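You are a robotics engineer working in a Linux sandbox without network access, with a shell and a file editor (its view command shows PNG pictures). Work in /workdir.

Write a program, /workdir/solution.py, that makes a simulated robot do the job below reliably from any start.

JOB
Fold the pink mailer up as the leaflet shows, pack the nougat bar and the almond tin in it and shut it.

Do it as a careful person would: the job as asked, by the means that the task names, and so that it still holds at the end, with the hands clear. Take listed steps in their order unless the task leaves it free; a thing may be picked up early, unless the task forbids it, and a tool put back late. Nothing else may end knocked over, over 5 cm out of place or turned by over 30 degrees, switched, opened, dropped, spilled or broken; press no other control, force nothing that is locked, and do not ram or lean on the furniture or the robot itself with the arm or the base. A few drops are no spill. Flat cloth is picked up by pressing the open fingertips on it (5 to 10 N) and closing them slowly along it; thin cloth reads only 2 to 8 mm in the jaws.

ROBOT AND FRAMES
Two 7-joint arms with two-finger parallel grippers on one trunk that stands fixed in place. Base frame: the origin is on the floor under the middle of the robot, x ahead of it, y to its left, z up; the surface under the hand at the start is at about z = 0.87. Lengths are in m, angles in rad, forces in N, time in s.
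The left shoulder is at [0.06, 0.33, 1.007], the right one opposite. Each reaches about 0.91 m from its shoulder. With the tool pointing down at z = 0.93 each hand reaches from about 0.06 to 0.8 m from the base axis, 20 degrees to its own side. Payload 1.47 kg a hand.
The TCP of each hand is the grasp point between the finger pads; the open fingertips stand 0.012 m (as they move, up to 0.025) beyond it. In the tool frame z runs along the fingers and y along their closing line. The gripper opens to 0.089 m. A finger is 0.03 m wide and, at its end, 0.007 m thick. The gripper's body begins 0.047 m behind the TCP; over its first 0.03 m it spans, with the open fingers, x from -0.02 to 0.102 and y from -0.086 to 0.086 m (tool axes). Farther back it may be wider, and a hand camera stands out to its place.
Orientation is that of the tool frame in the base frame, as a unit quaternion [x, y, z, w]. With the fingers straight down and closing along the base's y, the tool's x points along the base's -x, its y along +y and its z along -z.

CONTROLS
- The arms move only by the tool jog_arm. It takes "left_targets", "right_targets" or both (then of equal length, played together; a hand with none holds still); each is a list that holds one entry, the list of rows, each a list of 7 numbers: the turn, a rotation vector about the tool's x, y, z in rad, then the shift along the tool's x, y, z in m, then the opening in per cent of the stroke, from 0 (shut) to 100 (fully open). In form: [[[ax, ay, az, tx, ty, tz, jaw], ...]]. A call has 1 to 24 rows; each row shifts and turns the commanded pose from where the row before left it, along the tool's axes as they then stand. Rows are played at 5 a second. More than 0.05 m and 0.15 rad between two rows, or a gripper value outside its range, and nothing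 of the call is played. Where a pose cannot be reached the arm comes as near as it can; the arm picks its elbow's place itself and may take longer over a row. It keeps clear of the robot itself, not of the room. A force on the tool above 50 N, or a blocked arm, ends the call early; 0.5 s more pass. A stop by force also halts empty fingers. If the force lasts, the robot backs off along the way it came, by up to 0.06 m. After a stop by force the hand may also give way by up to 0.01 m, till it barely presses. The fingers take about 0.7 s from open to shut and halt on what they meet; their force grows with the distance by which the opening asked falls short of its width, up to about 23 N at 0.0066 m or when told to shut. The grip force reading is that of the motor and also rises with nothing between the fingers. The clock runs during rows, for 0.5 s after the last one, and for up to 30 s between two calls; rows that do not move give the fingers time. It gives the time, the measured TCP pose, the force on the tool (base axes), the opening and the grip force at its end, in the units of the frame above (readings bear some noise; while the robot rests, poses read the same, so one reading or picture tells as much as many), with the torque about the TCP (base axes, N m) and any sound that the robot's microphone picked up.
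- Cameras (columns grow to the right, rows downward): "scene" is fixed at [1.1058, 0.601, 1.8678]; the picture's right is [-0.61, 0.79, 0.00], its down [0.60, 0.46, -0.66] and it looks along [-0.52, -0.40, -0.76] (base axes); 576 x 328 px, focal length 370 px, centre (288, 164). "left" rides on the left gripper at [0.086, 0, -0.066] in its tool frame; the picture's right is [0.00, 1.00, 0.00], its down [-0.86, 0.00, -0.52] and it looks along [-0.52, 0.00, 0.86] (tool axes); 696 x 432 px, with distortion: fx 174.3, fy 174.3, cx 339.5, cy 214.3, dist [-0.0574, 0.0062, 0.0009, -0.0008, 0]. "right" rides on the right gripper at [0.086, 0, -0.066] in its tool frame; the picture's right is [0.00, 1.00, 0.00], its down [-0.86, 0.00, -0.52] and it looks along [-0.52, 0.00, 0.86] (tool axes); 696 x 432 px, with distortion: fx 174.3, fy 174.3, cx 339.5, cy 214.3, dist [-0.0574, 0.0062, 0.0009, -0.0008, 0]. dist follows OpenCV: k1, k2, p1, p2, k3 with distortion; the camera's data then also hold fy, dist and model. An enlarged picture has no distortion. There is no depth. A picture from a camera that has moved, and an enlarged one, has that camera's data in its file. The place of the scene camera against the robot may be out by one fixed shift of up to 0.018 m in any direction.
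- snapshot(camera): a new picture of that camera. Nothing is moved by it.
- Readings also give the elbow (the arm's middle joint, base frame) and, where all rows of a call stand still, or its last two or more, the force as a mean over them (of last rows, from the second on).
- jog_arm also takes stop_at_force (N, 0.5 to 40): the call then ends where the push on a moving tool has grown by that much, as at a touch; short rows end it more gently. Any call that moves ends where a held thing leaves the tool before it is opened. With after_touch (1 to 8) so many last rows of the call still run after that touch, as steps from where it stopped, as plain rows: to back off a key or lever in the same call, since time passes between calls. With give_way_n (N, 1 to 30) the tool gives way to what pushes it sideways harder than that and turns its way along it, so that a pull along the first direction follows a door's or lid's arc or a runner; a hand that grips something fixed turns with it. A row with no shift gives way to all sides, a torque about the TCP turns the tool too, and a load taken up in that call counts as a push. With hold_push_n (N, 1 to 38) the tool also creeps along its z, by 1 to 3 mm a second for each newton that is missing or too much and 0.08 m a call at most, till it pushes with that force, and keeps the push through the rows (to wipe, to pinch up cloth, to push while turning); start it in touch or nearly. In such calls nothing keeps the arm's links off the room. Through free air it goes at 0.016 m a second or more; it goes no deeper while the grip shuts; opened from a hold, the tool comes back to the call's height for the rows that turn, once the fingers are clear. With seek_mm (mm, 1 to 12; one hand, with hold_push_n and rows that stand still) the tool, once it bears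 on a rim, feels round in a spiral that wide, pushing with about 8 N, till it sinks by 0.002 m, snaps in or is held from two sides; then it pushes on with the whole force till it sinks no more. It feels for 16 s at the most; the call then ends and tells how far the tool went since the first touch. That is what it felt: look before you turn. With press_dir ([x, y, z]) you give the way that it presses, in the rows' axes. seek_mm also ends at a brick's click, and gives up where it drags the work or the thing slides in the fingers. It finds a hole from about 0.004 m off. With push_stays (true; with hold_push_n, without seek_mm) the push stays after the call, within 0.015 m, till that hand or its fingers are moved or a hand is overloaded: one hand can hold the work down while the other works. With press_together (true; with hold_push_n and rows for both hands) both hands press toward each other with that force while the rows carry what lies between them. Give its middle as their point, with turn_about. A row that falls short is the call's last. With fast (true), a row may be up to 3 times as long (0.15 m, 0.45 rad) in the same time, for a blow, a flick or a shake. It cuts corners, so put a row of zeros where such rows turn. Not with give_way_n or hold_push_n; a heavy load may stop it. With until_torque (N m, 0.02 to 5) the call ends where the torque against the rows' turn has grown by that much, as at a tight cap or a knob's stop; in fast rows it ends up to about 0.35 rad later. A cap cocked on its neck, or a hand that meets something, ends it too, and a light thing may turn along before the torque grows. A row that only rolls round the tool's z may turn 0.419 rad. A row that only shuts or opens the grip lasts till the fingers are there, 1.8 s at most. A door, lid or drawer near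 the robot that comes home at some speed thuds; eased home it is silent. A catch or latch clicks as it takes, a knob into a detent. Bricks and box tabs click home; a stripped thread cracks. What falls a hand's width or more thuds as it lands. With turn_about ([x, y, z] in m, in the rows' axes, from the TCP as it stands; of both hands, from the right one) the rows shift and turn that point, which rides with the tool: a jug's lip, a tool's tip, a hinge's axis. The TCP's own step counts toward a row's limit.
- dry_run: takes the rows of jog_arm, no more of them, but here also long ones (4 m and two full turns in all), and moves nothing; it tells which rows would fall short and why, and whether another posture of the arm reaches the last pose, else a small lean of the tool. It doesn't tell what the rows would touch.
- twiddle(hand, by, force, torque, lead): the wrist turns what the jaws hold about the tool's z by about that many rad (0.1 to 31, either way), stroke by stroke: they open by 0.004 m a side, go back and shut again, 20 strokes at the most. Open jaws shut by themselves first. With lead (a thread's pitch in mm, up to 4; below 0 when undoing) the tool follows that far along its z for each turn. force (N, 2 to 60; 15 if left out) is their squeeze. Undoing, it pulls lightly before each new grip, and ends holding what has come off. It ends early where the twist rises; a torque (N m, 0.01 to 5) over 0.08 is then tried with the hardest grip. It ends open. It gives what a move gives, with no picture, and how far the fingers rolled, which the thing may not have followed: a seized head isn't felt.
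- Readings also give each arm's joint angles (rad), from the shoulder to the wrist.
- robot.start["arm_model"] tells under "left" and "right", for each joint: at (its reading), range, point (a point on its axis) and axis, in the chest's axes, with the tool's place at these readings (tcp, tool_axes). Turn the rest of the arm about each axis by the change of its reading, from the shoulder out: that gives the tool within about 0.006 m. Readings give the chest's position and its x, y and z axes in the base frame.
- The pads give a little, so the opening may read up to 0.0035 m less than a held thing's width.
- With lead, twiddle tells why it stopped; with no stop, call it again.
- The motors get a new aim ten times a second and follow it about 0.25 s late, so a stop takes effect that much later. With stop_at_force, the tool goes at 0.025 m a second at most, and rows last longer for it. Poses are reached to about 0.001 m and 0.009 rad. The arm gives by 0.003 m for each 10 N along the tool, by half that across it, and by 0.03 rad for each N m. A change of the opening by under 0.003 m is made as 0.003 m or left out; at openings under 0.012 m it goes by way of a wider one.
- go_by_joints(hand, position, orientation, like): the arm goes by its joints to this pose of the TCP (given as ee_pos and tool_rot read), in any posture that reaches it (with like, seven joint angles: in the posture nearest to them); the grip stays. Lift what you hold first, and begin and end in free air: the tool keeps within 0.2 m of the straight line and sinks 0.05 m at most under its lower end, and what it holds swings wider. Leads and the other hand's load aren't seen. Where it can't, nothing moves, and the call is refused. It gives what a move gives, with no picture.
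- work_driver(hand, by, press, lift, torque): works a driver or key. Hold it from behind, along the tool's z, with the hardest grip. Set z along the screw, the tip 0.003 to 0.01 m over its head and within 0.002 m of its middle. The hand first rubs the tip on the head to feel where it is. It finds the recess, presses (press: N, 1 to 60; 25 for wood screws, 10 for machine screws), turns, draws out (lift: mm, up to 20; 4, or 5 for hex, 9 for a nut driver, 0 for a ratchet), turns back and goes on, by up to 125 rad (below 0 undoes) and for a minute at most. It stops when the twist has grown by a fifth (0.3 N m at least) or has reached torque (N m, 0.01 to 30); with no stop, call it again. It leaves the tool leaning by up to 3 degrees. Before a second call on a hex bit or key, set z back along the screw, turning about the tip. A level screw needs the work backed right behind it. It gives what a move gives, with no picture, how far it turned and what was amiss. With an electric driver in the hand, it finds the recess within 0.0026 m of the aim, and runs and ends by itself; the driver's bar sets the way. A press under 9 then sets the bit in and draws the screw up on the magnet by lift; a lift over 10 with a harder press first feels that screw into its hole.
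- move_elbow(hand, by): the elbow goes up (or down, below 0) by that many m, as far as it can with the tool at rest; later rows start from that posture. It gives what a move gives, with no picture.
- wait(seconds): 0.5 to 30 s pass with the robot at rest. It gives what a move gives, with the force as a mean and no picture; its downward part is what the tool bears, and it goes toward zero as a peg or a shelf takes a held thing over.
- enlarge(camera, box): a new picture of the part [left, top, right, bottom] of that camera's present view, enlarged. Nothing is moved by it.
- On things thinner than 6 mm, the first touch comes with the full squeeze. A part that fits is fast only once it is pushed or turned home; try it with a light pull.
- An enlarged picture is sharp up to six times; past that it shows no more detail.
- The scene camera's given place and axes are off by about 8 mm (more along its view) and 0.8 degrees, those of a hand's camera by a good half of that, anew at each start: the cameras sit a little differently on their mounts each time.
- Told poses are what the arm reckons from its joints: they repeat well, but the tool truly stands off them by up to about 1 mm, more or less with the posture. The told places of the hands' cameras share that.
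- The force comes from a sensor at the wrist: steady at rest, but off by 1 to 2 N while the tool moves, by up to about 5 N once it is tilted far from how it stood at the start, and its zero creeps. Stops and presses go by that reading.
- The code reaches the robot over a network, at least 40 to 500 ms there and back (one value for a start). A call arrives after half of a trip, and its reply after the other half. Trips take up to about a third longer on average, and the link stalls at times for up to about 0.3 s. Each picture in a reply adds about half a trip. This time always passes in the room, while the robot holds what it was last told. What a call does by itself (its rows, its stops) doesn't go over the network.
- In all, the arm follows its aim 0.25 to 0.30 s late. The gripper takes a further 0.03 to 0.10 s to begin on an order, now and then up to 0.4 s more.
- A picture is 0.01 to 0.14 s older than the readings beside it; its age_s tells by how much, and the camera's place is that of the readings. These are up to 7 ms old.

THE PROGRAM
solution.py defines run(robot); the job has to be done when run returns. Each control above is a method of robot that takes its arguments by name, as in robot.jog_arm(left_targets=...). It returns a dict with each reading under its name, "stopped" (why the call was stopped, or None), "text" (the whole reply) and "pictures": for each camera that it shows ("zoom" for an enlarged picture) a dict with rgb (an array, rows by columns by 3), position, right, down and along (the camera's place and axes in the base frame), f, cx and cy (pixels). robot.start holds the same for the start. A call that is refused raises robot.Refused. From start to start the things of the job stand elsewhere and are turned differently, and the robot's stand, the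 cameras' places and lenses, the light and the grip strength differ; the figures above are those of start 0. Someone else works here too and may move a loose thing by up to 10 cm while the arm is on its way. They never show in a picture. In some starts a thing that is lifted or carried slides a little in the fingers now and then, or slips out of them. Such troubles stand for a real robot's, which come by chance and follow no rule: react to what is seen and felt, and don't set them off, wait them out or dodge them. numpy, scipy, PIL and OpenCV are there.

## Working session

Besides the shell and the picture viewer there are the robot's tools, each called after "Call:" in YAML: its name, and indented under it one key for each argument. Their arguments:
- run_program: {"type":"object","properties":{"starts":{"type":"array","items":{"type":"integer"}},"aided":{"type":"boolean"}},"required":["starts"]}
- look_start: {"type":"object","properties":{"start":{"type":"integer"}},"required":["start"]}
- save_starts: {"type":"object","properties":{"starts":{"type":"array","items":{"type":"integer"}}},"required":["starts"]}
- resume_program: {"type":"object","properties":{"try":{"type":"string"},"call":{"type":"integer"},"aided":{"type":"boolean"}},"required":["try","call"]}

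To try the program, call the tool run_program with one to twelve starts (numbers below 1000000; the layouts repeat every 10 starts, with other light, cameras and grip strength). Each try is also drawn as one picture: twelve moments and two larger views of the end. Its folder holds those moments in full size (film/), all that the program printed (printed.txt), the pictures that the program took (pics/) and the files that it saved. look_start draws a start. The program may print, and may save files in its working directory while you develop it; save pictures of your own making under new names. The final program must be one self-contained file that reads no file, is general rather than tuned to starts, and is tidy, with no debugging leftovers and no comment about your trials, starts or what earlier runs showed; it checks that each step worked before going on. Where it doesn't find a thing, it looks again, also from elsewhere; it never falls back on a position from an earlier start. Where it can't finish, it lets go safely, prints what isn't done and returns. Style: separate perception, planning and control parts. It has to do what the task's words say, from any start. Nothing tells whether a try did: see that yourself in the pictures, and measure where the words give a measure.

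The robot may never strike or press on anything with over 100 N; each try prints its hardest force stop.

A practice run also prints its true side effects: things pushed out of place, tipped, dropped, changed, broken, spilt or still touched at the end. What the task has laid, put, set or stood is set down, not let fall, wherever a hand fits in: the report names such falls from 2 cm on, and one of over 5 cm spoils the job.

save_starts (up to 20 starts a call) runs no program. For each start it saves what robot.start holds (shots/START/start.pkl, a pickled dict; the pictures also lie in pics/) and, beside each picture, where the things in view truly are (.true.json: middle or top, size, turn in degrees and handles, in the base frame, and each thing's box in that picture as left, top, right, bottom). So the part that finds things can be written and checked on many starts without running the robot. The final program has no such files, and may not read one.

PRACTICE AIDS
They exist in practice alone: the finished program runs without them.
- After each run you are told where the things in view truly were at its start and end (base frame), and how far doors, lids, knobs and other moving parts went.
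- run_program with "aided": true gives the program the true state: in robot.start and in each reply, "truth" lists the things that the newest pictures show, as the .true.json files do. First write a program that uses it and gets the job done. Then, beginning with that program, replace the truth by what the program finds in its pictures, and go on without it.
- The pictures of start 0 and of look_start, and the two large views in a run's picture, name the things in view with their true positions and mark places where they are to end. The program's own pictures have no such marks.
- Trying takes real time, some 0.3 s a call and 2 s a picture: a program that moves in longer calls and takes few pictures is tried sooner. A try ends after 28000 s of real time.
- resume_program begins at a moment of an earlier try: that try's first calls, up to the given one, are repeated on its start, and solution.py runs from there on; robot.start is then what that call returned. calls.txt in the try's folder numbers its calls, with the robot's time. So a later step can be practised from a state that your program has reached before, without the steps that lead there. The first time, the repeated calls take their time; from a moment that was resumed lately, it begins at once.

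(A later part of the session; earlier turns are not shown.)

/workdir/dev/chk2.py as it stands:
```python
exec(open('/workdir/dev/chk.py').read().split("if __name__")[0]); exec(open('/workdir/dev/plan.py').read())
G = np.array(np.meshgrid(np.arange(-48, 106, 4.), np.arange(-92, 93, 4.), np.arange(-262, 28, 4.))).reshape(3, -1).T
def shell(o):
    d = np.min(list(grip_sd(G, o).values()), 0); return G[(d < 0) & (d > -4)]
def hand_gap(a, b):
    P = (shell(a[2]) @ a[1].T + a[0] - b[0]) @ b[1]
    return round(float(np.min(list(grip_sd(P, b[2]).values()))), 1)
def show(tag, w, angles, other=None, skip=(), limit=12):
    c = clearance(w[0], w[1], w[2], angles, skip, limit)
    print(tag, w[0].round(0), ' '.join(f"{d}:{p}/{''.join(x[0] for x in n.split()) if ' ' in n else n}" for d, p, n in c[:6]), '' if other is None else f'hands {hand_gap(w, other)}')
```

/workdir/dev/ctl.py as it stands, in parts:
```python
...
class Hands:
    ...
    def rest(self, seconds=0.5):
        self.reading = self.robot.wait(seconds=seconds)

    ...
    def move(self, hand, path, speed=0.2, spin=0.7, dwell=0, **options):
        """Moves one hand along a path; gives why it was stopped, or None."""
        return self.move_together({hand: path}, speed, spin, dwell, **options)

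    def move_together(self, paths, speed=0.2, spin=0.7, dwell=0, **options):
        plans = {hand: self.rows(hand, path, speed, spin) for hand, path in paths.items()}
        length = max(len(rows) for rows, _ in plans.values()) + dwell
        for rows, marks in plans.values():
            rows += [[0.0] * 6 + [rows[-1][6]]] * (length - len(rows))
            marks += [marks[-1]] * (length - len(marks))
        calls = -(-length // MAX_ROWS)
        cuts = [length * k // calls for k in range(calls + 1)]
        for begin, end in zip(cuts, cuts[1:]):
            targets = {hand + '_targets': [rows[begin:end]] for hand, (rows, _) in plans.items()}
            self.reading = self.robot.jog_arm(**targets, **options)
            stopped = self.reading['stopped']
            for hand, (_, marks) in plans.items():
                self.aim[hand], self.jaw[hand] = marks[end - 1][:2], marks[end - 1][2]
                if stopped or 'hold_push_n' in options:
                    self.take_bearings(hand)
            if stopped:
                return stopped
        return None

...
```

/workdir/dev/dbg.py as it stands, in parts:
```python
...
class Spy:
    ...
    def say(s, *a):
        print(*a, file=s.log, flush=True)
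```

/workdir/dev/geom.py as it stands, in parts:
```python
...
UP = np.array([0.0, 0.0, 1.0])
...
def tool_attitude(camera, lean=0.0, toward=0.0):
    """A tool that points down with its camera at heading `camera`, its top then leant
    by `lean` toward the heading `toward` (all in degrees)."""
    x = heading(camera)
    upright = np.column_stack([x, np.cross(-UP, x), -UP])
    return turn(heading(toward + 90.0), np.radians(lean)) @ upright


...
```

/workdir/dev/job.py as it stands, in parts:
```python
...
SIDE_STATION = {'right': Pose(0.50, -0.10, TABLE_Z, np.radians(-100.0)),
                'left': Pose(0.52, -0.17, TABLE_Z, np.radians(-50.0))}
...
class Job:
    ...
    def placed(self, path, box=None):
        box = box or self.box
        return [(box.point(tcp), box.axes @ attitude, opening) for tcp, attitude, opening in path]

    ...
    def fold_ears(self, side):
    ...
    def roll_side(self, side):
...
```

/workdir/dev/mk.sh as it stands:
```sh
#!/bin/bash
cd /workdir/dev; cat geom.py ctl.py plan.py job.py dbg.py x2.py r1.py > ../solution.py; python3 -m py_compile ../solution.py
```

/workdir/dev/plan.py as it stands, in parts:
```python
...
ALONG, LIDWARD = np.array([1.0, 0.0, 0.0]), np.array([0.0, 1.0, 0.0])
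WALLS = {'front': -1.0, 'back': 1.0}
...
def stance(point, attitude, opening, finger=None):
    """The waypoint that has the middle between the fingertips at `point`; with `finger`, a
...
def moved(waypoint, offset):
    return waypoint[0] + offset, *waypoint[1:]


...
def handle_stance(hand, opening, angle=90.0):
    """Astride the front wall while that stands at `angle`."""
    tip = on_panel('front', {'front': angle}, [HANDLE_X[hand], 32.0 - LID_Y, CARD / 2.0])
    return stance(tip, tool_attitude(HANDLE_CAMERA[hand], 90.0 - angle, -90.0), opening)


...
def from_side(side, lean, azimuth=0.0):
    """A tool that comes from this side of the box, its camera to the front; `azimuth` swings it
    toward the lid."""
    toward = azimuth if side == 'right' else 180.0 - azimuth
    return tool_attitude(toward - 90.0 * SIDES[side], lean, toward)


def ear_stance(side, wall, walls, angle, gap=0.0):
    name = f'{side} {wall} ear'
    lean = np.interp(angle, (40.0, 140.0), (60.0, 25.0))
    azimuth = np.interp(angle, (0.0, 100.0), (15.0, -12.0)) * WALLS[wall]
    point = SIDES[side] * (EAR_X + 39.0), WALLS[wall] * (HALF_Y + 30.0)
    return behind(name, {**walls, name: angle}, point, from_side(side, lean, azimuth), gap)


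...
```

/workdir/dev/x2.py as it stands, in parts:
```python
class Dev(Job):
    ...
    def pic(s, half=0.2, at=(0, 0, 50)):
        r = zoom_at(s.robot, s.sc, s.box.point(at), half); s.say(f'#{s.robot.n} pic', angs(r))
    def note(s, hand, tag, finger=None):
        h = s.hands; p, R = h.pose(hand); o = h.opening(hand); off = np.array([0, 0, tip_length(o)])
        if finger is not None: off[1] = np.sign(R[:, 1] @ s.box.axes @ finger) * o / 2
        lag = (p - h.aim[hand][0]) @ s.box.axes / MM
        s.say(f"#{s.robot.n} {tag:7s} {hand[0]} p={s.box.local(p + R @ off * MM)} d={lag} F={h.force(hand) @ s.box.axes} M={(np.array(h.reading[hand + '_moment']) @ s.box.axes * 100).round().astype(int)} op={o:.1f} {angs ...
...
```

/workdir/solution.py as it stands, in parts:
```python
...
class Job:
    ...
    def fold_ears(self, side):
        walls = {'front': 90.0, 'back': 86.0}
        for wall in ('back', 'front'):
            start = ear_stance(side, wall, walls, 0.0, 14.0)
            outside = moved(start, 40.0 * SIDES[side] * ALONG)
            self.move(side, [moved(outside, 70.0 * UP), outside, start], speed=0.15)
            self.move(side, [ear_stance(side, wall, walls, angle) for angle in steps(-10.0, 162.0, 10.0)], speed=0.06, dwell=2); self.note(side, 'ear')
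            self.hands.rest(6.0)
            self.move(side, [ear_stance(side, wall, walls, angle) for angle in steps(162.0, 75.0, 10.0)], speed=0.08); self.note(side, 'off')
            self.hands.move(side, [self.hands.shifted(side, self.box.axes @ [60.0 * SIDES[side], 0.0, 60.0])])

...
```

Call:
resume_program:
  try: "018_start5"
  call: 20
  aided: true

```text
start 5: the program ran to its end; ended at 249 s after 79 calls; force stops 0; side effects: gift mailer front is still touched; picture: runs/020_start5/film.png
truly, at the start (base frame, m): pink mailer middle [0.554, 0.05, 0.871], turned 154.0 degrees; nougat bar middle [0.573, -0.273, 0.879], turned -9.0 degrees; pink mailer inside top [0.552, 0.047, 0.873], turned 154.0 degrees; almond tin middle [0.632, 0.357, 0.88], turned 90.0 degrees; mailer leaflet middle [0.422, 0.569, 1.003], turned 81.0 degrees; pink mailer right lid wing middle [0.387, -0.063, 0.871], turned to 0.0 degrees (shut 90.0, open 0.0); pink mailer lid middle [0.478, -0.107, 0.871], turned to 0.0 degrees (shut 90.0, open 0.0); pink mailer tuck flap middle [0.442, -0.181, 0.871], turned to 0.0 degrees (shut 90.0, open 0.0); pink mailer right back ear middle [0.417, 0.02, 0.871], turned to 0.0 degrees (shut 90.0, open 0.0); pink mailer back wall middle [0.515, -0.029, 0.871], turned to -0.0 degrees (shut 90.0, open 0.0); pink mailer left lid wing middle [0.568, -0.151, 0.871], turned to 0.0 degrees (shut 90.0, open 0.0); pink mailer right outer wall middle [0.446, 0.103, 0.871], turned to 0.0 degrees (shut 90.0, open 0.0); pink mailer right wall top middle [0.415, 0.118, 0.871], turned to -0.0 degrees (shut 90.0, open 0.0); pink mailer right inner wall middle [0.384, 0.133, 0.871], turned to -0.0 degrees (shut 90.0, open 0.0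); pink mailer left back ear middle [0.615, -0.076, 0.871], turned to 0.0 degrees (shut 90.0, open 0.0); pink mailer right front ear middle [0.493, 0.176, 0.871], turned to 0.0 degrees (shut 90.0, open 0.0)
truly, at the end (base frame, m): pink mailer middle [0.501, -0.101, 0.872], turned -100.0 degrees; nougat bar middle [0.64, -0.539, 0.879], turned -20.0 degrees; pink mailer inside top [0.505, -0.101, 0.873], turned -100.0 degrees; almond tin middle [0.632, 0.357, 0.88], turned 90.0 degrees; pink mailer front wall middle [0.445, -0.091, 0.903], turned to 89.7 degrees (shut 90.0, open 0.0); pink mailer left front ear middle [0.459, 0.018, 0.902], turned to -11.9 degrees (shut 90.0, open 0.0); pink mailer left outer wall middle [0.521, 0.017, 0.872], turned to 0.2 degrees (shut 90.0, open 0.0); pink mailer back wall middle [0.558, -0.111, 0.903], turned to 86.3 degrees (shut 90.0, open 0.0); pink mailer left wall top middle [0.527, 0.052, 0.872], turned to -0.0 degrees (shut 90.0, open 0.0); pink mailer right front ear middle [0.455, -0.177, 0.902], turned to 95.2 degrees (shut 90.0, open 0.0); pink mailer left back ear middle [0.591, -0.01, 0.901], turned to -35.9 degrees (shut 90.0, open 0.0); pink mailer left inner wall middle [0.533, 0.086, 0.872], turned to 0.0 degrees (shut 90.0, open 0.0); pink mailer left lid wing middle [0.612, -0.018, 0.977], turned to 0.2 degrees (shut 90.0, open 0.0); pink mailer lid middle [0.594, -0.117, 0.977], turned to -35.2 degrees (shut 90.0, open 0.0); pink mailer right outer wall middle [0.48, -0.219, 0.872], turned to 0.0 degrees (shut 90.0, open 0.0); pink mailer right back ear middle [0.554, -0.217, 0.901], turned to -36.1 degrees (shut 90.0, open 0.0)
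truly, parts that move: pink mailer right lid wing turns from 90 (shut) to 0 (open) degrees: 0 at the start, 0 to 0.3 on the way, 0.3 at the end; pink mailer lid turns from 90 (shut) to 0 (open) degrees: 0 at the start, -68.5 to 13.2 on the way, -35.2 at the end; pink mailer tuck flap turns from 90 (shut) to 0 (open) degrees: 0 at the start, 0 to 45 on the way, 16.7 at the end; pink mailer right back ear turns from 90 (shut) to 0 (open) degrees: 0 at the start, -67.5 to 0.2 on the way, -36.1 at the end; pink mailer back wall turns from 90 (shut) to 0 (open) degrees: -0 at the start, -0 to 157.8 on the way, 86.3 at the end; pink mailer left lid wing turns from 90 (shut) to 0 (open) degrees: 0 at the start, 0 to 0.2 on the way, 0.2 at the end; pink mailer right outer wall turns from 90 (shut) to 0 (open) degrees: 0 at the start, 0 to 0.1 on the way, 0 at the end; pink mailer right wall top turns from 90 (shut) to 0 (open) degrees: -0 at the start, -0 to 0.2 on the way, 0.2 at the end
```

```bash
cd /workdir; d=$(ls -d runs/*|tail -1); cat $d/log.txt | cut -c1-190 | grep -v -E "press|edge|lifted|let  |scooped|out  |under|arc|low"; ls $d/pics/*zoom.png | tail -2
```

```text
#1 look  box=[0.505, -0.126, 0.872],-180,0 -179.5
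#10 look front=16 box=[0.509, -0.13, 0.871],-180,0 -179.8
#17 over    l p=[-33.  -21.6  32.9] d=[-1. -2.  4.] F=[ 2.6 -9.5  5.3] M=[  7 -14 -14] op=0.0 front=139 LFE=-9 RFE=-9 box=[0.509, -0.13, 0.871],-180,0
   missing 6.282736220518387
#18 more    l p=[-32.9 -19.1  30.2] d=[-0.8 -2.7  5.9] F=[  3.7 -11.4   8.8] M=[  9 -15 -14] op=0.0 front=144 LFE=-20 RFE=-20 box=[0.509, -0.13, 0.871],-180,0
   missing 1.02760263549618
#19 more    l p=[-33.2 -18.6  29.3] d=[-1.1 -2.7  5.8] F=[  3.4 -11.7   8.3] M=[  9 -17 -18] op=0.0 front=146 LFE=-24 RFE=-24 box=[0.509, -0.13, 0.871],-180,0
   missing -0.41621549634382404
#20 held    l p=[-33.3 -18.4  29.1] d=[-1.3 -2.5  5.6] F=[  2.8 -10.3   7.6] M=[  9 -16 -16] op=0.0 front=146 LFE=-26 RFE=-26 box=[0.51, -0.13, 0.871],-180,0
#20 holder  r p=[-33.8  12.8   7.5] d=[-3.5  1.9  0. ] F=[ 6.4  5.2 31.2] M=[ 37 -17  -2] op=0.0 front=146 LFE=-26 RFE=-26 box=[0.51, -0.13, 0.871],-180,0
#21 pic front=146 LFE=-26 RFE=-26 box=[0.51, -0.13, 0.871],-180,0
#22 back    l p=[-31.7 -84.8  38.5] d=[ 0.2 -0.1 -0.6] F=[-0.6 -1.6  0.5] M=[11 -7 -9] op=0.0 front=86 LFE=-12 RFE=-12 box=[0.51, -0.13, 0.871],-180,0
#24 free    l p=[ -32.2 -123.9   78.5] d=[-0.3  0.8 -0.6] F=[-0.6 -2.   0.6] M=[15 -6 -8] op=0.0 front=86 LFE=-12 RFE=-12 box=[0.507, -0.129, 0.872],-180,0
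#27 look front=86 RFE=-12 box=[0.507, -0.129, 0.872],-180,0 -179.7
#40 look front=86 LFE=-12 RFE=-12 tuck=18 box=[0.509, -0.131, 0.871],-180,0 -179.7
#44 pic back=41 front=86 LFE=-12 lid=13 RFE=-12 tuck=26 box=[0.509, -0.131, 0.871],-180,0
#51 over    r p=[-32.4  23.8  31.3] d=[-0.4  6.2  5.2] F=[ 7.8 12.4 13. ] M=[ -3 -14  10] op=0.0 back=140 front=86 LBE=-10 LFE=-12 lid=-43 RBE=-10 RFE=-12 tuck=17 box=[0.509, -0.131, 0.871],
   missing 11.541223879503917
#52 more    r p=[-32.6  20.1  26.2] d=[-0.6  7.3  9.5] F=[11.2 14.2 21.2] M=[ -5 -20  14] op=0.0 back=148 front=86 LBE=-30 LFE=-12 lid=-56 RBE=-30 RFE=-12 tuck=17 box=[0.51, -0.131, 0.871],-
   missing 1.8123312937541414
#53 more    r p=[-32.6  18.1  22.9] d=[-0.6  5.8  7.8] F=[10.3 12.6 19.3] M=[ -5 -14   8] op=0.0 back=153 front=86 LBE=-51 LFE=-12 lid=-63 RBE=-51 RFE=-12 tuck=17 box=[0.51, -0.131, 0.871],-
   missing -4.022047627492043
#54 held    r p=[-32.8  16.4  19.9] d=[-0.8  4.1  4.9] F=[ 6.3  9.6 13.5] M=[-2 -8  6] op=0.0 back=158 front=86 LBE=-68 LFE=-12 lid=-68 RBE=-68 RFE=-12 tuck=17 box=[0.51, -0.131, 0.871],-180
#54 holder  l p=[-32.9 -15.    7.7] d=[-0.9  0.7  0.3] F=[ 6.9 -9.4 30.8] M=[-15 -21   1] op=0.0 back=158 front=86 LBE=-68 LFE=-12 lid=-68 RBE=-68 RFE=-12 tuck=17 box=[0.51, -0.131, 0.871],-
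#55 pic back=158 front=86 LBE=-68 LFE=-12 lid=-68 RBE=-68 RFE=-12 tuck=17 box=[0.51, -0.131, 0.871],-180,0
#56 back    r p=[-31.8  83.5  38.5] d=[ 0.2 -1.2 -0.6] F=[ 0.1 -0.3  0. ] M=[ 3 -1 -1] op=0.0 back=91 front=86 LBE=-36 LFE=-12 lid=-36 RBE=-36 RFE=-12 tuck=17 box=[0.51, -0.131, 0.871],-180,
#58 free    r p=[-32.3 123.   78. ] d=[-0.4 -1.7 -1.1] F=[ 0.1 -0.   0. ] M=[ 0  1 -1] op=0.0 back=88 front=86 LBE=-36 LFE=-12 lid=-35 RBE=-36 RFE=-12 tuck=17 box=[0.508, -0.13, 0.871],-180,
#61 look back=89 front=86 LBE=-36 lid=-33 RBE=-36 RFE=-12 tuck=17 box=[0.509, -0.128, 0.871],-178,0 -178.4
#64 handle  l p=[-52.8 -56.5  31.9] d=[-0.8 -0.1  0.1] F=[0.  0.2 1.5] M=[4 8 0] op=2.8 back=88 front=90 LBE=-36 LFE=-12 lid=-33 RBE=-36 RFE=-12 box=[0.51, -0.128, 0.871],-178,0
#65 carried l p=[-51.4 -56.   31.7] d=[ 0.6  0.3 -0.1] F=[ 0.6 -0.3  1.8] M=[ 4  6 -3] op=2.8 back=86 front=90 LBE=-36 LFE=-12 lid=-33 RBE=-36 RFE=-12 box=[0.501, -0.101, 0.872],-100,0
#68 ear     r p=[51.7 29.  33.2] d=[-1.7 -0.7 -0.2] F=[ 0.1 -0.2 -0.1] M=[ 3  5 -1] op=0.0 back=88 front=90 LFE=-12 lid=-35 RBE=-36 RFE=-12 box=[0.501, -0.101, 0.872],-100,0
#70 off     r p=[103.6  23.3  33.4] d=[-2.1 -0.5 -0.3] F=[-0.1 -0.1  0.2] M=[ 0 -2 -1] op=0.0 back=88 front=90 LBE=-36 LFE=-12 RBE=-36 RFE=-12 box=[0.501, -0.101, 0.872],-100,0
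#73 ear     r p=[ 52.5 -27.8  31.2] d=[-1.  -0.6 -0.1] F=[ 0.3  0.5 -0.2] M=[ 3  4 -2] op=0.0 back=86 front=90 LBE=-36 LFE=-12 RBE=-36 RFE=161 box=[0.5, -0.101, 0.872],-100,0
#75 off     r p=[104.  -22.2  31. ] d=[-1.6 -0.5 -0.4] F=[-0.1 -0.2 -0.2] M=[ 2  1 -2] op=0.0 back=86 front=90 LBE=-36 LFE=-12 RBE=-36 RFE=95 box=[0.501, -0.101, 0.872],-100,0
#79 look back=86 front=90 LBE=-36 LFE=-12 lid=-35 RBE=-36 RFE=95 box=[0.501, -0.101, 0.872],-100,0 -100.1
runs/020_start5/pics/106_zoom.png
runs/020_start5/pics/128_zoom.png
```

```bash
cd /workdir/dev
sed -i 's/start = ear_stance(side, wall, walls, 0.0, 14.0)/start = ear_stance(side, wall, walls, 0.0, 48.0)/' job.py
cat > t1.py <<'E'
exec(open('/workdir/dev/chk2.py').read())
H=handle_stance('left',2.7); W={'front':90,'back':86}
for lid in (-25,-42):
  A={**W,'lid':lid,'right back ear':-40,'right front ear':-15}
  for w in WALLS:
    s=ear_stance('right',w,W,0,48)
    for tag,p in (('hi',moved(s,40*ALONG+70*UP)),('out',moved(s,40*ALONG)),('start',s)): show(f'{lid} {w} {tag}',p,A,H)
  for a in (0,40,80,120,160): show(f'back{a}',ear_stance('right','back',W,a),{**A,'right back ear':a},H,skip=[('pad','right back ear'),('fing','right back ear')])
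E
python3 t1.py; grep -n "" ../runs/020_start5/calls.txt | sed -n 80,88p
```

```text
-25 front hi [ 184. -128.  114.]  hands 181.0
-25 front out [ 184. -128.   44.]  hands 201.6
-25 front start [ 144. -128.   44.]  hands 164.3
-25 back hi [184. 130. 109.]  hands 227.0
-25 back out [184. 130.  39.] 10.7:link/table hands 238.3
-25 back start [144. 130.  39.] 10.6:link/table hands 207.1
back0 [144.  82.  42.]  hands 182.9
back40 [146.  47.  44.]  hands 171.2
back80 [119.  20.  51.]  hands 132.7
back120 [88. 17. 55.]  hands 86.1
back160 [65. 26. 56.]  hands 65.8
-42 front hi [ 184. -128.  114.]  hands 181.0
-42 front out [ 184. -128.   44.]  hands 201.6
-42 front start [ 144. -128.   44.]  hands 164.3
-42 back hi [184. 130. 109.]  hands 227.0
-42 back out [184. 130.  39.] 10.7:link/table hands 238.3
-42 back start [144. 130.  39.] 10.6:link/table hands 207.1
back0 [144.  82.  42.]  hands 182.9
back40 [146.  47.  44.]  hands 171.2
back80 [119.  20.  51.]  hands 132.7
back120 [88. 17. 55.]  hands 86.1
back160 [65. 26. 56.]  hands 65.8
80:80 186.5 s jog_arm
81:81 186.5 s enlarge
82:82 189.8 s jog_arm
83:83 192.2 s jog_arm
84:84 195.0 s jog_arm
85:85 198.6 s jog_arm
86:86 203.4 s jog_arm
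87:87 207.7 s jog_arm
88:88 213.5 s jog_arm
```

```bash
cd /workdir/dev; cat > r1.py <<'E'
START_NO = 5
def run(robot):
    e = Dev(robot); h = e.hands; h.jaw.update(left=0, right=0); e.box = SIDE_STATION['right']
    h.aim['left'] = e.placed([handle_stance('left', 0.0)])[0][:2]
    e.fold_ears('right'); e.roll_side('right')
E
./mk.sh
```

```text
(no output)
```

Call:
resume_program:
  try: "020_start5"
  call: 85
  aided: true

```text
start 5: the program ran to its end; ended at 275 s after 34 calls; force stops 0; side effects: gift mailer front is still touched; gift mailer right inner is still touched; picture: runs/021_start5/film.png
truly, at the start (base frame, m): pink mailer middle [0.554, 0.05, 0.871], turned 154.0 degrees; nougat bar middle [0.573, -0.273, 0.879], turned -9.0 degrees; pink mailer inside top [0.552, 0.047, 0.873], turned 154.0 degrees; almond tin middle [0.632, 0.357, 0.88], turned 90.0 degrees; mailer leaflet middle [0.422, 0.569, 1.003], turned 81.0 degrees; pink mailer right lid wing middle [0.387, -0.063, 0.871], turned to 0.0 degrees (shut 90.0, open 0.0); pink mailer lid middle [0.478, -0.107, 0.871], turned to 0.0 degrees (shut 90.0, open 0.0); pink mailer tuck flap middle [0.442, -0.181, 0.871], turned to 0.0 degrees (shut 90.0, open 0.0); pink mailer right back ear middle [0.417, 0.02, 0.871], turned to 0.0 degrees (shut 90.0, open 0.0); pink mailer back wall middle [0.515, -0.029, 0.871], turned to -0.0 degrees (shut 90.0, open 0.0); pink mailer left lid wing middle [0.568, -0.151, 0.871], turned to 0.0 degrees (shut 90.0, open 0.0); pink mailer right outer wall middle [0.446, 0.103, 0.871], turned to 0.0 degrees (shut 90.0, open 0.0); pink mailer right wall top middle [0.415, 0.118, 0.871], turned to -0.0 degrees (shut 90.0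, open 0.0); pink mailer right inner wall middle [0.384, 0.133, 0.871], turned to -0.0 degrees (shut 90.0, open 0.0); pink mailer left back ear middle [0.615, -0.076, 0.871], turned to 0.0 degrees (shut 90.0, open 0.0); pink mailer right front ear middle [0.493, 0.176, 0.871], turned to 0.0 degrees (shut 90.0, open 0.0)
truly, at the end (base frame, m): pink mailer middle [0.502, -0.1, 0.872], turned -100.0 degrees; nougat bar middle [0.64, -0.539, 0.879], turned -20.0 degrees; pink mailer inside top [0.506, -0.101, 0.873], turned -100.0 degrees; almond tin middle [0.632, 0.357, 0.88], turned 90.0 degrees; pink mailer right inner wall middle [0.49, -0.174, 0.908], turned to 100.3 degrees (shut 90.0, open 0.0); pink mailer right outer wall middle [0.487, -0.188, 0.903], turned to 89.0 degrees (shut 90.0, open 0.0); pink mailer right wall top middle [0.488, -0.185, 0.936], turned to 63.5 degrees (shut 90.0, open 0.0); pink mailer right front ear middle [0.456, -0.179, 0.902], turned to 89.5 degrees (shut 90.0, open 0.0); pink mailer right back ear middle [0.523, -0.19, 0.905], turned to 89.3 degrees (shut 90.0, open 0.0); pink mailer front wall middle [0.446, -0.091, 0.903], turned to 89.4 degrees (shut 90.0, open 0.0); pink mailer left front ear middle [0.46, 0.018, 0.902], turned to -11.8 degrees (shut 90.0, open 0.0); pink mailer left outer wall middle [0.523, 0.018, 0.872], turned to 0.3 degrees (shut 90.0, open 0.0); pink mailer back wall middle [0.562, -0.111, 0.903], turned to 82.5 degrees (shut 90.0, open 0.0); pink mailer right lid wing middle [0.585, -0.216, 0.976], turned to 0.3 degrees (shut 90.0, open 0.0); pink mailer left wall top middle [0.528, 0.052, 0.872], turned to -0.0 degrees (shut 90.0, open 0.0); pink mailer left back ear middle [0.591, -0.007, 0.9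], turned to -28.0 degrees (shut 90.0, open 0.0)
truly, parts that move: pink mailer right lid wing turns from 90 (shut) to 0 (open) degrees: 0 at the start, 0 to 0.3 on the way, 0.3 at the end; pink mailer lid turns from 90 (shut) to 0 (open) degrees: 0 at the start, -68.5 to 13.2 on the way, -33.3 at the end; pink mailer tuck flap turns from 90 (shut) to 0 (open) degrees: 0 at the start, 0 to 45 on the way, 16.7 at the end; pink mailer right back ear turns from 90 (shut) to 0 (open) degrees: 0 at the start, -67.5 to 151.7 on the way, 89.3 at the end; pink mailer back wall turns from 90 (shut) to 0 (open) degrees: -0 at the start, -0 to 157.8 on the way, 82.5 at the end; pink mailer left lid wing turns from 90 (shut) to 0 (open) degrees: 0 at the start, 0 to 0.2 on the way, 0.2 at the end; pink mailer right outer wall turns from 90 (shut) to 0 (open) degrees: 0 at the start, 0 to 90.5 on the way, 89 at the end; pink mailer right wall top turns from 90 (shut) to 0 (open) degrees: -0 at the start, -0 to 79.5 on the way, 63.5 at the end
```

```bash
cd /workdir; d=$(ls -d runs/*|tail -1); cat $d/log.txt | sed 's/L[BF]E=-[0-9]* //g' | cut -c1-210; ls $d/pics/*zoom.png | tail -4
```

```text
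#3 ear     r p=[52.2 28.6 34.6] d=[-1.1 -1.1  1.2] F=[ 0.8 -0.6 -0.1] M=[-1  3 -1] op=0.0 back=80 front=90 lid=-33 RBE=151 RFE=-12 box=[0.502, -0.1, 0.872],-100,0
#5 off     r p=[105.1  23.9  34.6] d=[-0.6  0.   0.8] F=[-0.4 -0.1 -0.1] M=[ 0 -2 -1] op=0.0 back=80 front=90 RBE=89 RFE=-12 box=[0.5, -0.101, 0.872],-100,0
#8 ear     r p=[ 52.7 -28.   32.5] d=[-0.9 -1.   1.2] F=[ 0.5  0.5 -0.2] M=[ 3 -1 -1] op=0.0 back=80 front=90 RBE=89 RFE=162 box=[0.5, -0.101, 0.872],-100,0
#10 off     r p=[105.3 -22.2  33.1] d=[-0.4 -0.6  1.7] F=[-0.2 -0.2  0. ] M=[ 1 -1 -1] op=0.0 back=80 front=90 RBE=89 RFE=95 box=[0.5, -0.101, 0.872],-100,0
#14 under   r p=[200.4 -32.   13.7] d=[-0.6  0.   0.5] F=[-0.1 -0.2 -0.4] M=[ 2  2 -2] op=0.0 back=80 front=65 RBE=89 RFE=95 box=[0.496, -0.099, 0.905],-100,25
#15 pic back=80 front=65 RBE=89 RFE=95 box=[0.496, -0.099, 0.905],-100,25
#16 down    l p=[-51.9 -55.1  31.6] d=[0.  1.2 2.8] F=[-1.2 -1.2  6.1] M=[11 19  1] op=2.8 back=80 front=90 RBE=89 RFE=95 RI=6 RO=11 RT=6 box=[0.502, -0.1, 0.872],-100,0
#17 raised  r p=[169.7 -32.7  79.8] d=[-0.8 -0.7  1.2] F=[ 0.9 -0.3 -0.6] M=[ 3  4 -4] op=0.0 back=80 front=90 RBE=89 RFE=95 RI=7 RO=44 RT=8 box=[0.502, -0.101, 0.872],-100,0
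#18 raised  r p=[ 94.4 -32.7 114.7] d=[-0.4 -0.8  1.3] F=[ 0.6 -0.1 -0.5] M=[ 4  1 -2] op=0.0 back=80 front=90 RBE=89 RFE=95 RI=6 RO=84 RT=7 box=[0.502, -0.101, 0.872],-100,0
#19 pic back=80 front=90 RBE=89 RFE=95 RI=6 RO=84 RT=7 box=[0.502, -0.101, 0.872],-100,0
#20 roll    r p=[ 97.4  -1.2 109.5] d=[-0.4 -1.1  1.3] F=[ 0.6 -0.3 -0.1] M=[ 5  1 -3] op=20.0 back=80 front=90 RBE=89 RFE=95 RI=5 RO=85 RT=5 box=[0.502, -0.101, 0.872],-100,0
#21 roll    r p=[ 83.8  -0.8 108.9] d=[-0.2 -0.8  1.8] F=[ 0.7 -0.1  0.2] M=[ 3  6 -3] op=34.8 back=80 front=90 RBE=90 RFE=95 RI=6 RO=90 RT=7 box=[0.502, -0.101, 0.872],-100,0
#22 roll    r p=[ 70.2  -1.1 103.2] d=[ 0.1 -1.   2.2] F=[1.4 0.1 1.4] M=[ 1  2 -3] op=47.6 back=80 front=90 RBE=91 RFE=95 RI=13 RO=90 RT=19 box=[0.502, -0.1, 0.872],-100,0
#23 roll    r p=[57.1 -0.9 93.3] d=[-0.7 -0.8  2. ] F=[ 0.5 -0.3  2.3] M=[ 5  9 -3] op=56.4 back=80 front=90 lid=-33 RBE=91 RFE=95 RI=13 RO=90 RT=38 box=[0.502, -0.1, 0.871],-100,0
#24 roll    r p=[48.8 -0.8 81.3] d=[-1.  -0.8  2. ] F=[1.5 0.8 1.7] M=[ 3  5 -4] op=56.4 back=80 front=90 lid=-33 RBE=92 RFE=95 RI=20 RO=90 RT=51 box=[0.502, -0.1, 0.872],-100,0
#25 roll    r p=[45.6 -1.1 68.9] d=[-0.8 -1.1  2.1] F=[1.2 0.3 2. ] M=[0 8 0] op=53.2 back=80 front=90 lid=-33 RBE=94 RFE=95 RI=20 RO=90 RT=67 box=[0.502, -0.1, 0.871],-100,0
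#26 roll    r p=[45.2 -0.5 59. ] d=[-0.7 -0.5  2.8] F=[0.6 0.2 2.7] M=[ 5  8 -3] op=48.0 back=81 front=90 lid=-33 RBE=95 RFE=95 RI=27 RO=90 RT=75 box=[0.502, -0.1, 0.871],-100,0
#27 roll    r p=[48.2 -0.8 46.1] d=[-1.5 -0.8  1.9] F=[-0.3  0.2  2.9] M=[ 2 12  1] op=42.4 back=82 front=90 lid=-33 RBE=94 RFE=95 RI=42 RO=90 RT=80 box=[0.502, -0.1, 0.871],-100,0
  !! #28 jog_arm stopped in row 4 (right hand): the held thing left the tool; the commanded pose is now the measured one
#28 roll    r p=[58.  -0.6 36.6] d=[0. 0. 0.] F=[ 0.5 -0.2  3.5] M=[2 3 2] op=31.6 back=82 front=90 lid=-33 RBE=92 RFE=95 RI=63 RO=90 RT=79 box=[0.502, -0.1, 0.872],-100,0
  !! #29 jog_arm stopped in row 4 (right hand): the held thing left the tool; the commanded pose is now the measured one
#29 roll    r p=[67.8 -0.  26.8] d=[0. 0. 0.] F=[-0.2 -0.4  2.9] M=[4 9 5] op=22.0 back=82 front=89 lid=-33 RBE=90 RFE=92 RI=83 RO=89 RT=79 box=[0.502, -0.1, 0.872],-100,0
#30 roll    r p=[74.3  0.5 26.2] d=[-0.6  0.4  2.2] F=[-1.5 -1.   4.4] M=[0 5 7] op=16.0 back=82 front=89 lid=-33 RBE=89 RFE=90 RI=94 RO=89 RT=76 box=[0.502, -0.101, 0.872],-100,0
#31 pic back=82 front=89 lid=-33 RBE=89 RFE=90 RI=94 RO=89 RT=76 box=[0.502, -0.101, 0.872],-100,0
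#32 squeeze r p=[84.8  0.5 26.2] d=[-0.   0.4  2.7] F=[-1.1 -1.4  6.1] M=[ 2 -5  2] op=9.2 back=82 front=89 RBE=90 RFE=90 RI=110 RO=90 RT=70 box=[0.502, -0.1, 0.872],-100,0
#33 opened  r p=[85.   0.3 24. ] d=[0.2 0.3 0. ] F=[ 0.1 -0.2  0.1] M=[3 2 1] op=29.6 back=82 front=90 RBE=90 RFE=90 RI=110 RO=90 RT=69 box=[0.502, -0.1, 0.872],-100,0
#34 pic back=82 front=90 RBE=90 RFE=90 RI=109 RO=90 RT=69 box=[0.502, -0.1, 0.872],-100,0
runs/021_start5/pics/132_zoom.png
runs/021_start5/pics/136_zoom.png
runs/021_start5/pics/149_zoom.png
runs/021_start5/pics/153_zoom.png
```

View /workdir/runs/021_start5/pics/153_zoom.png

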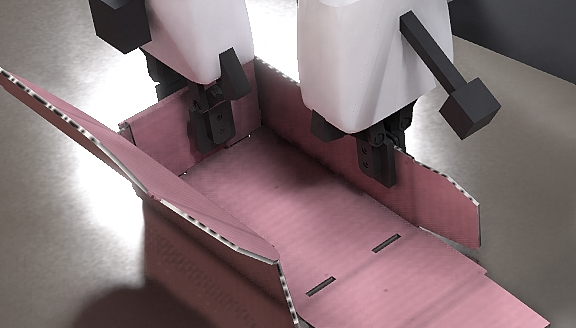

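```bash
cd /workdir/dev; python3 - <<'E'
s=open('ctl.py').read()
s=s.replace('''    def move_together(self, paths''','''    def brush(self, hand, path, **options):
        """Moves open jaws that touch things on both sides; the robot may take that for a lost grip."""
        for waypoint in path:
            for _ in range(4):
                if not self.move(hand, [waypoint], **options):
                    break

    def move_together(self, paths''')
open('ctl.py','w').write(s)
E
cat > r1.py <<'E'
START_NO = 5
def run(robot):
    e = Dev(robot); h = e.hands; h.jaw.update(left=0, right=14); e.box = SIDE_STATION['right']
    h.aim['left'] = e.placed([moved(handle_stance('left', 0.0), -3*UP)])[0][:2]
    side='right'
    def at(z, o): return stance([84.85, 0.0, z], from_side(side, 0.0), o)
    h.brush(side, e.placed([at(18, 14)]), speed=0.03, dwell=2); e.note(side, 'low')
    e.move(side, [at(18, 0)], dwell=5); e.note(side, 'squeeze')
    for z in (14, 10, 6, 3):
        e.move(side, [at(z, 0)], speed=0.02, dwell=3); e.note(side, f'z{z}')
    e.move(side, [at(6, 30)], dwell=5); e.note(side, 'opened')
    e.move(side, [at(100, 30)], dwell=1); h.rest(5); e.note(side, 'up'); e.pic(0.1, (85,0,30))
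E
./mk.sh
```

```text
(no output)
```

Call:
resume_program:
  try: "021_start5"
  call: 115
  aided: true

```text
start 5: the program ran to its end; ended at 289 s after 10 calls; force stops 0; side effects: gift mailer front is still touched; picture: runs/022_start5/film.png
truly, at the start (base frame, m): pink mailer middle [0.554, 0.05, 0.871], turned 154.0 degrees; nougat bar middle [0.573, -0.273, 0.879], turned -9.0 degrees; pink mailer inside top [0.552, 0.047, 0.873], turned 154.0 degrees; almond tin middle [0.632, 0.357, 0.88], turned 90.0 degrees; mailer leaflet middle [0.422, 0.569, 1.003], turned 81.0 degrees; pink mailer right lid wing middle [0.387, -0.063, 0.871], turned to 0.0 degrees (shut 90.0, open 0.0); pink mailer lid middle [0.478, -0.107, 0.871], turned to 0.0 degrees (shut 90.0, open 0.0); pink mailer tuck flap middle [0.442, -0.181, 0.871], turned to 0.0 degrees (shut 90.0, open 0.0); pink mailer right back ear middle [0.417, 0.02, 0.871], turned to 0.0 degrees (shut 90.0, open 0.0); pink mailer back wall middle [0.515, -0.029, 0.871], turned to -0.0 degrees (shut 90.0, open 0.0); pink mailer left lid wing middle [0.568, -0.151, 0.871], turned to 0.0 degrees (shut 90.0, open 0.0); pink mailer right outer wall middle [0.446, 0.103, 0.871], turned to 0.0 degrees (shut 90.0, open 0.0); pink mailer right wall top middle [0.415, 0.118, 0.871], turned to -0.0 degrees (shut 90.0, open 0.0); pink mailer right inner wall middle [0.384, 0.133, 0.871], turned to -0.0 degrees (shut 90.0, open 0.0); pink mailer left back ear middle [0.615, -0.076, 0.871], turned to 0.0 degrees (shut 90.0, open 0.0); pink mailer right front ear middle [0.493, 0.176, 0.871], turned to 0.0 degrees (shut 90.0, open 0.0)
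truly, at the end (base frame, m): pink mailer middle [0.502, -0.1, 0.872], turned -100.0 degrees; nougat bar middle [0.64, -0.539, 0.879], turned -20.0 degrees; pink mailer inside top [0.506, -0.101, 0.873], turned -100.0 degrees; almond tin middle [0.632, 0.357, 0.88], turned 90.0 degrees; pink mailer right wall top middle [0.488, -0.184, 0.935], turned to 77.4 degrees (shut 90.0, open 0.0); pink mailer front wall middle [0.446, -0.091, 0.903], turned to 89.4 degrees (shut 90.0, open 0.0); pink mailer left front ear middle [0.46, 0.018, 0.902], turned to -11.8 degrees (shut 90.0, open 0.0); pink mailer right inner wall middle [0.488, -0.181, 0.905], turned to 101.8 degrees (shut 90.0, open 0.0); pink mailer right outer wall middle [0.487, -0.188, 0.903], turned to 89.7 degrees (shut 90.0, open 0.0); pink mailer right front ear middle [0.456, -0.179, 0.902], turned to 89.5 degrees (shut 90.0, open 0.0); pink mailer right back ear middle [0.522, -0.19, 0.904], turned to 89.5 degrees (shut 90.0, open 0.0); pink mailer left outer wall middle [0.523, 0.018, 0.872], turned to 0.3 degrees (shut 90.0, open 0.0); pink mailer right lid wing middle [0.583, -0.216, 0.976], turned to 0.3 degrees (shut 90.0, open 0.0); pink mailer left wall top middle [0.528, 0.052, 0.872], turned to -0.0 degrees (shut 90.0, open 0.0); pink mailer back wall middle [0.562, -0.111, 0.903], turned to 83.1 degrees (shut 90.0, open 0.0); pink mailer lid middle [0.6, -0.117, 0.976], turned to -33.3 degrees (shut 90.0, open 0.0)
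truly, parts that move: pink mailer right lid wing turns from 90 (shut) to 0 (open) degrees: 0 at the start, 0 to 0.3 on the way, 0.3 at the end; pink mailer lid turns from 90 (shut) to 0 (open) degrees: 0 at the start, -33.3 to 0 on the way, -33.3 at the end; pink mailer tuck flap turns from 90 (shut) to 0 (open) degrees: 0 at the start, 0 to 0 on the way, 0 at the end; pink mailer right back ear turns from 90 (shut) to 0 (open) degrees: 0 at the start, -35.9 to 151.7 on the way, 89.5 at the end; pink mailer back wall turns from 90 (shut) to 0 (open) degrees: -0 at the start, -0 to 86.4 on the way, 83.1 at the end; pink mailer left lid wing turns from 90 (shut) to 0 (open) degrees: 0 at the start, 0 to 0.2 on the way, 0.2 at the end; pink mailer right outer wall turns from 90 (shut) to 0 (open) degrees: 0 at the start, 0 to 90.5 on the way, 89.7 at the end; pink mailer right wall top turns from 90 (shut) to 0 (open) degrees: -0 at the start, -0 to 79.5 on the way, 77.4 at the end
```

```bash
cd /workdir; d=$(ls -d runs/*|tail -1); cat $d/log.txt | sed 's/L[BF]E=-[0-9]* //g' | cut -c1-210; ls $d/pics/*zoom.png | tail -1
```

```text
#1 low     r p=[82.3  1.1 21.4] d=[-2.4  0.9  3.4] F=[-5.  -0.2 11.5] M=[ 5 20  7] op=16.8 back=82 front=89 lid=-33 RBE=89 RFE=90 RI=94 RO=89 RT=76 box=[0.502, -0.101, 0.872],-100,0
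#2 squeeze r p=[85.   1.1 20.7] d=[0.1 1.1 3.2] F=[-0.6 -1.1  9.5] M=[34  3  8] op=9.2 back=83 front=89 lid=-33 RBE=90 RFE=90 RI=109 RO=90 RT=71 box=[0.502, -0.1, 0.872],-100,0
#3 z14     r p=[85.   1.1 20.6] d=[0.1 1.1 7.1] F=[-0.2 -3.9 17.2] M=[-14  -2  12] op=9.2 back=83 front=89 lid=-33 RBE=90 RFE=90 RI=109 RO=90 RT=71 box=[0.502, -0.1, 0.872],-100,0
#4 z10     r p=[84.9  1.2 20.5] d=[ 0.   1.2 11. ] F=[ 0.1 -6.5 24.6] M=[-27  -1  12] op=9.2 back=83 front=89 lid=-33 RBE=90 RFE=90 RI=108 RO=90 RT=72 box=[0.502, -0.1, 0.872],-100,0
#5 z6      r p=[84.6  1.6 19.5] d=[-0.2  1.4 14. ] F=[-0.4 -6.9 30.3] M=[-9 -6 12] op=9.2 back=83 front=89 lid=-33 RBE=90 RFE=90 RI=105 RO=90 RT=75 box=[0.502, -0.1, 0.872],-100,0
#6 z3      r p=[84.9  2.2 16.7] d=[ 0.1  2.  14.2] F=[ 0.2 -6.1 30.6] M=[-9 -8 15] op=9.6 back=83 front=89 lid=-33 RBE=90 RFE=90 RI=102 RO=90 RT=78 box=[0.502, -0.1, 0.872],-100,0
#7 opened  r p=[85.9 -0.4  3.7] d=[ 1.  -0.3 -2.4] F=[-0.  -0.4  0.3] M=[ 5 -1  0] op=30.4 back=83 front=89 lid=-33 RBE=90 RFE=90 RI=102 RO=90 RT=77 box=[0.502, -0.1, 0.872],-100,0
#9 up      r p=[85.7 -0.3 97.6] d=[ 0.9 -0.2 -2.5] F=[ 0.  -0.3  0.1] M=[4 1 0] op=30.4 back=83 front=89 lid=-33 RBE=90 RFE=90 RI=102 RO=90 RT=77 box=[0.502, -0.1, 0.872],-100,0
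#10 pic back=83 front=89 lid=-33 RBE=90 RFE=90 RI=102 RO=90 RT=77 box=[0.502, -0.1, 0.872],-100,0
runs/022_start5/pics/162_zoom.png
```

View /workdir/runs/022_start5/pics/162_zoom.png

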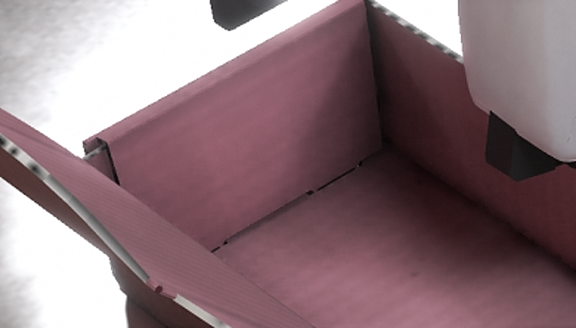

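```bash
cd /workdir/dev; cat > r1.py <<'E'
START_NO = 5
def run(robot):
    e = Dev(robot); h = e.hands; h.jaw.update(left=0, right=30); e.box = SIDE_STATION['right']
    h.aim['left'] = e.placed([moved(handle_stance('left', 0.0), -3*UP)])[0][:2]
    side='right'
    def at(z, o): return stance([83.5, 0.0, z], from_side(side, 0.0), o)
    e.move(side, [at(90, 0)], dwell=3); e.move(side, [at(69, 0)], speed=0.05, dwell=1)
    for z in (65, 63, 61, 59, 57, 55, 53):
        e.move(side, [at(z, 0)], speed=0.02, dwell=3); e.note(side, f'z{z}')
    e.say(h.reading['text']); e.say([k for k in h.reading])
    h.rest(5); e.note(side, 'held')
    e.move(side, [at(100, 0)], dwell=1); h.rest(5); e.note(side, 'up')
    e.move(side, [stance([20.0, 10.0, 90], tool_attitude(180, 0, 0), 60)], dwell=1) if False else None
    e.pic(0.07, (82,0,20))
E
./mk.sh
```

```text
(no output)
```

Call:
resume_program:
  try: "022_start5"
  call: 124
  aided: true

```text
start 5: the program ran to its end; ended at 314 s after 13 calls; force stops 0; side effects: gift mailer front is still touched; picture: runs/023_start5/film.png
truly, at the start (base frame, m): pink mailer middle [0.554, 0.05, 0.871], turned 154.0 degrees; nougat bar middle [0.573, -0.273, 0.879], turned -9.0 degrees; pink mailer inside top [0.552, 0.047, 0.873], turned 154.0 degrees; almond tin middle [0.632, 0.357, 0.88], turned 90.0 degrees; mailer leaflet middle [0.422, 0.569, 1.003], turned 81.0 degrees; pink mailer right lid wing middle [0.387, -0.063, 0.871], turned to 0.0 degrees (shut 90.0, open 0.0); pink mailer lid middle [0.478, -0.107, 0.871], turned to 0.0 degrees (shut 90.0, open 0.0); pink mailer tuck flap middle [0.442, -0.181, 0.871], turned to 0.0 degrees (shut 90.0, open 0.0); pink mailer right back ear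 middle [0.417, 0.02, 0.871], turned to 0.0 degrees (shut 90.0, open 0.0); pink mailer back wall middle [0.515, -0.029, 0.871], turned to -0.0 degrees (shut 90.0, open 0.0); pink mailer left lid wing middle [0.568, -0.151, 0.871], turned to 0.0 degrees (shut 90.0, open 0.0); pink mailer right outer wall middle [0.446, 0.103, 0.871], turned to 0.0 degrees (shut 90.0, open 0.0); pink mailer right wall top middle [0.415, 0.118, 0.871], turned to -0.0 degrees (shut 90.0, open 0.0); pink mailer right inner wall middle [0.384, 0.133, 0.871], turned to -0.0 degrees (shut 90.0, open 0.0); pink mailer left back ear middle [0.615, -0.076, 0.871], turned to 0.0 degrees (shut 90.0, open 0.0); pink mailer right front ear middle [0.493, 0.176, 0.871], turned to 0.0 degrees (shut 90.0, open 0.0)
truly, at the end (base frame, m): pink mailer middle [0.502, -0.1, 0.872], turned -100.0 degrees; nougat bar middle [0.64, -0.539, 0.879], turned -20.0 degrees; pink mailer inside top [0.506, -0.101, 0.873], turned -100.0 degrees; almond tin middle [0.632, 0.357, 0.88], turned 90.0 degrees; pink mailer front wall middle [0.446, -0.091, 0.903], turned to 89.4 degrees (shut 90.0, open 0.0); pink mailer right wall top middle [0.488, -0.184, 0.935], turned to 90.2 degrees (shut 90.0, open 0.0); pink mailer left front ear middle [0.46, 0.018, 0.902], turned to -11.8 degrees (shut 90.0, open 0.0); pink mailer right inner wall middle [0.488, -0.181, 0.904], turned to 89.2 degrees (shut 90.0, open 0.0); pink mailer right outer wall middle [0.487, -0.188, 0.903], turned to 89.5 degrees (shut 90.0, open 0.0); pink mailer right lid wing middle [0.575, -0.215, 0.98], turned to 0.3 degrees (shut 90.0, open 0.0); pink mailer right front ear middle [0.456, -0.179, 0.902], turned to 89.5 degrees (shut 90.0, open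 0.0); pink mailer left outer wall middle [0.523, 0.018, 0.872], turned to 0.3 degrees (shut 90.0, open 0.0); pink mailer lid middle [0.591, -0.116, 0.979], turned to -33.4 degrees (shut 90.0, open 0.0); pink mailer back wall middle [0.559, -0.11, 0.903], turned to 88.0 degrees (shut 90.0, open 0.0); pink mailer left wall top middle [0.528, 0.052, 0.872], turned to -0.0 degrees (shut 90.0, open 0.0); pink mailer left back ear middle [0.589, -0.007, 0.901], turned to -28.0 degrees (shut 90.0, open 0.0)
truly, parts that move: pink mailer right lid wing turns from 90 (shut) to 0 (open) degrees: 0 at the start, 0 to 0.3 on the way, 0.3 at the end; pink mailer lid turns from 90 (shut) to 0 (open) degrees: 0 at the start, -33.4 to 0 on the way, -33.4 at the end; pink mailer tuck flap turns from 90 (shut) to 0 (open) degrees: 0 at the start, 0 to 0 on the way, 0 at the end; pink mailer right back ear turns from 90 (shut) to 0 (open) degrees: 0 at the start, 0 to 0 on the way, 0 at the end; pink mailer back wall turns from 90 (shut) to 0 (open) degrees: -0 at the start, -0 to 88 on the way, 88 at the end; pink mailer left lid wing turns from 90 (shut) to 0 (open) degrees: 0 at the start, 0 to 0 on the way, 0 at the end; pink mailer right outer wall turns from 90 (shut) to 0 (open) degrees: 0 at the start, 0 to 90 on the way, 89.5 at the end; pink mailer right wall top turns from 90 (shut) to 0 (open) degrees: -0 at the start, -0 to 91.3 on the way, 90.2 at the end
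```

```bash
cd /workdir; d=$(ls -d runs/*|tail -1); cat $d/log.txt | sed 's/L[BF]E=-[0-9]* //g' | grep -v -E "^(left|right|chest)_? ?" | cut -c1-330; ls $d/pics/*zoom.png | tail -1
```

```text
#3 z65     r p=[83.   0.6 66.9] d=[-0.6  0.5  1.9] F=[-0.1 -1.3  3.9] M=[ 3 -2  1] op=0.0 back=83 front=89 lid=-33 RFE=90 RI=102 RO=90 RT=77 box=[0.502, -0.1, 0.872],-100,0
#4 z63     r p=[83.   0.7 66.5] d=[-0.6  0.6  3.5] F=[-0.2 -2.3  7.2] M=[-2  0  2] op=0.0 back=83 front=89 lid=-33 RFE=90 RI=100 RO=90 RT=79 box=[0.502, -0.1, 0.872],-100,0
  !! #5 jog_arm heard: click, click
#5 z61     r p=[83.   0.7 66.4] d=[-0.6  0.6  5.4] F=[-0.  -3.1  9.5] M=[-4  0  3] op=0.0 back=88 front=89 lid=-33 RFE=90 RI=99 RO=90 RT=80 box=[0.502, -0.1, 0.872],-100,0
#6 z59     r p=[83.   0.8 66.2] d=[-0.7  0.7  7.2] F=[-0.1 -4.3 13.2] M=[-8  2  1] op=0.0 back=88 front=89 lid=-33 RFE=90 RI=99 RO=90 RT=80 box=[0.502, -0.1, 0.872],-100,0
#7 z57     r p=[83.   0.8 66.2] d=[-0.5  0.6  9.2] F=[-0.8 -3.2 16.6] M=[-10   3  -1] op=0.0 back=88 front=89 lid=-33 RFE=90 RI=99 RO=90 RT=80 box=[0.502, -0.1, 0.872],-100,0
#8 z55     r p=[82.6  0.9 65.7] d=[-1.   0.7 10.7] F=[-0.5 -6.2 19.8] M=[-18   3   2] op=0.0 back=88 front=89 lid=-33 RFE=90 RI=95 RO=90 RT=85 box=[0.502, -0.1, 0.872],-100,0
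#9 z53     r p=[82.6  0.7 65.2] d=[-0.9  0.5 12.2] F=[-0.6 -5.3 23. ] M=[-19   1   3] op=0.0 back=88 front=89 lid=-33 RFE=90 RI=90 RO=90 RT=90 box=[0.502, -0.1, 0.872],-100,0
time_s: 301.7
['stopped', 'text', 'time_s', 'left_ee_pos', 'left_tool_rot', 'left_ft_force', 'left_mean force', 'left_moment', 'left_opening', 'left_finger_force', 'left_joint angles', 'left_elbow', 'right_ee_pos', 'right_tool_rot', 'right_ft_force', 'right_mean force', 'right_moment', 'right_opening', 'right_finger_force', 'right_joint angle
#10 held    r p=[82.6  0.8 65.2] d=[-1.   0.6 12.2] F=[-0.6 -5.1 22.9] M=[-16   0   3] op=0.0 back=88 front=89 lid=-33 RFE=90 RI=89 RO=90 RT=91 box=[0.502, -0.1, 0.872],-100,0
#12 up      r p=[84.   0.3 99.7] d=[ 0.3  0.3 -0.3] F=[-0.  -0.5  0.2] M=[ 6 -2  0] op=0.0 back=88 front=89 lid=-33 RFE=90 RI=89 RO=90 RT=90 box=[0.502, -0.1, 0.872],-100,0
#13 pic back=88 front=89 lid=-33 RFE=90 RI=89 RO=90 RT=90 box=[0.502, -0.1, 0.872],-100,0
runs/023_start5/pics/176_zoom.png
```

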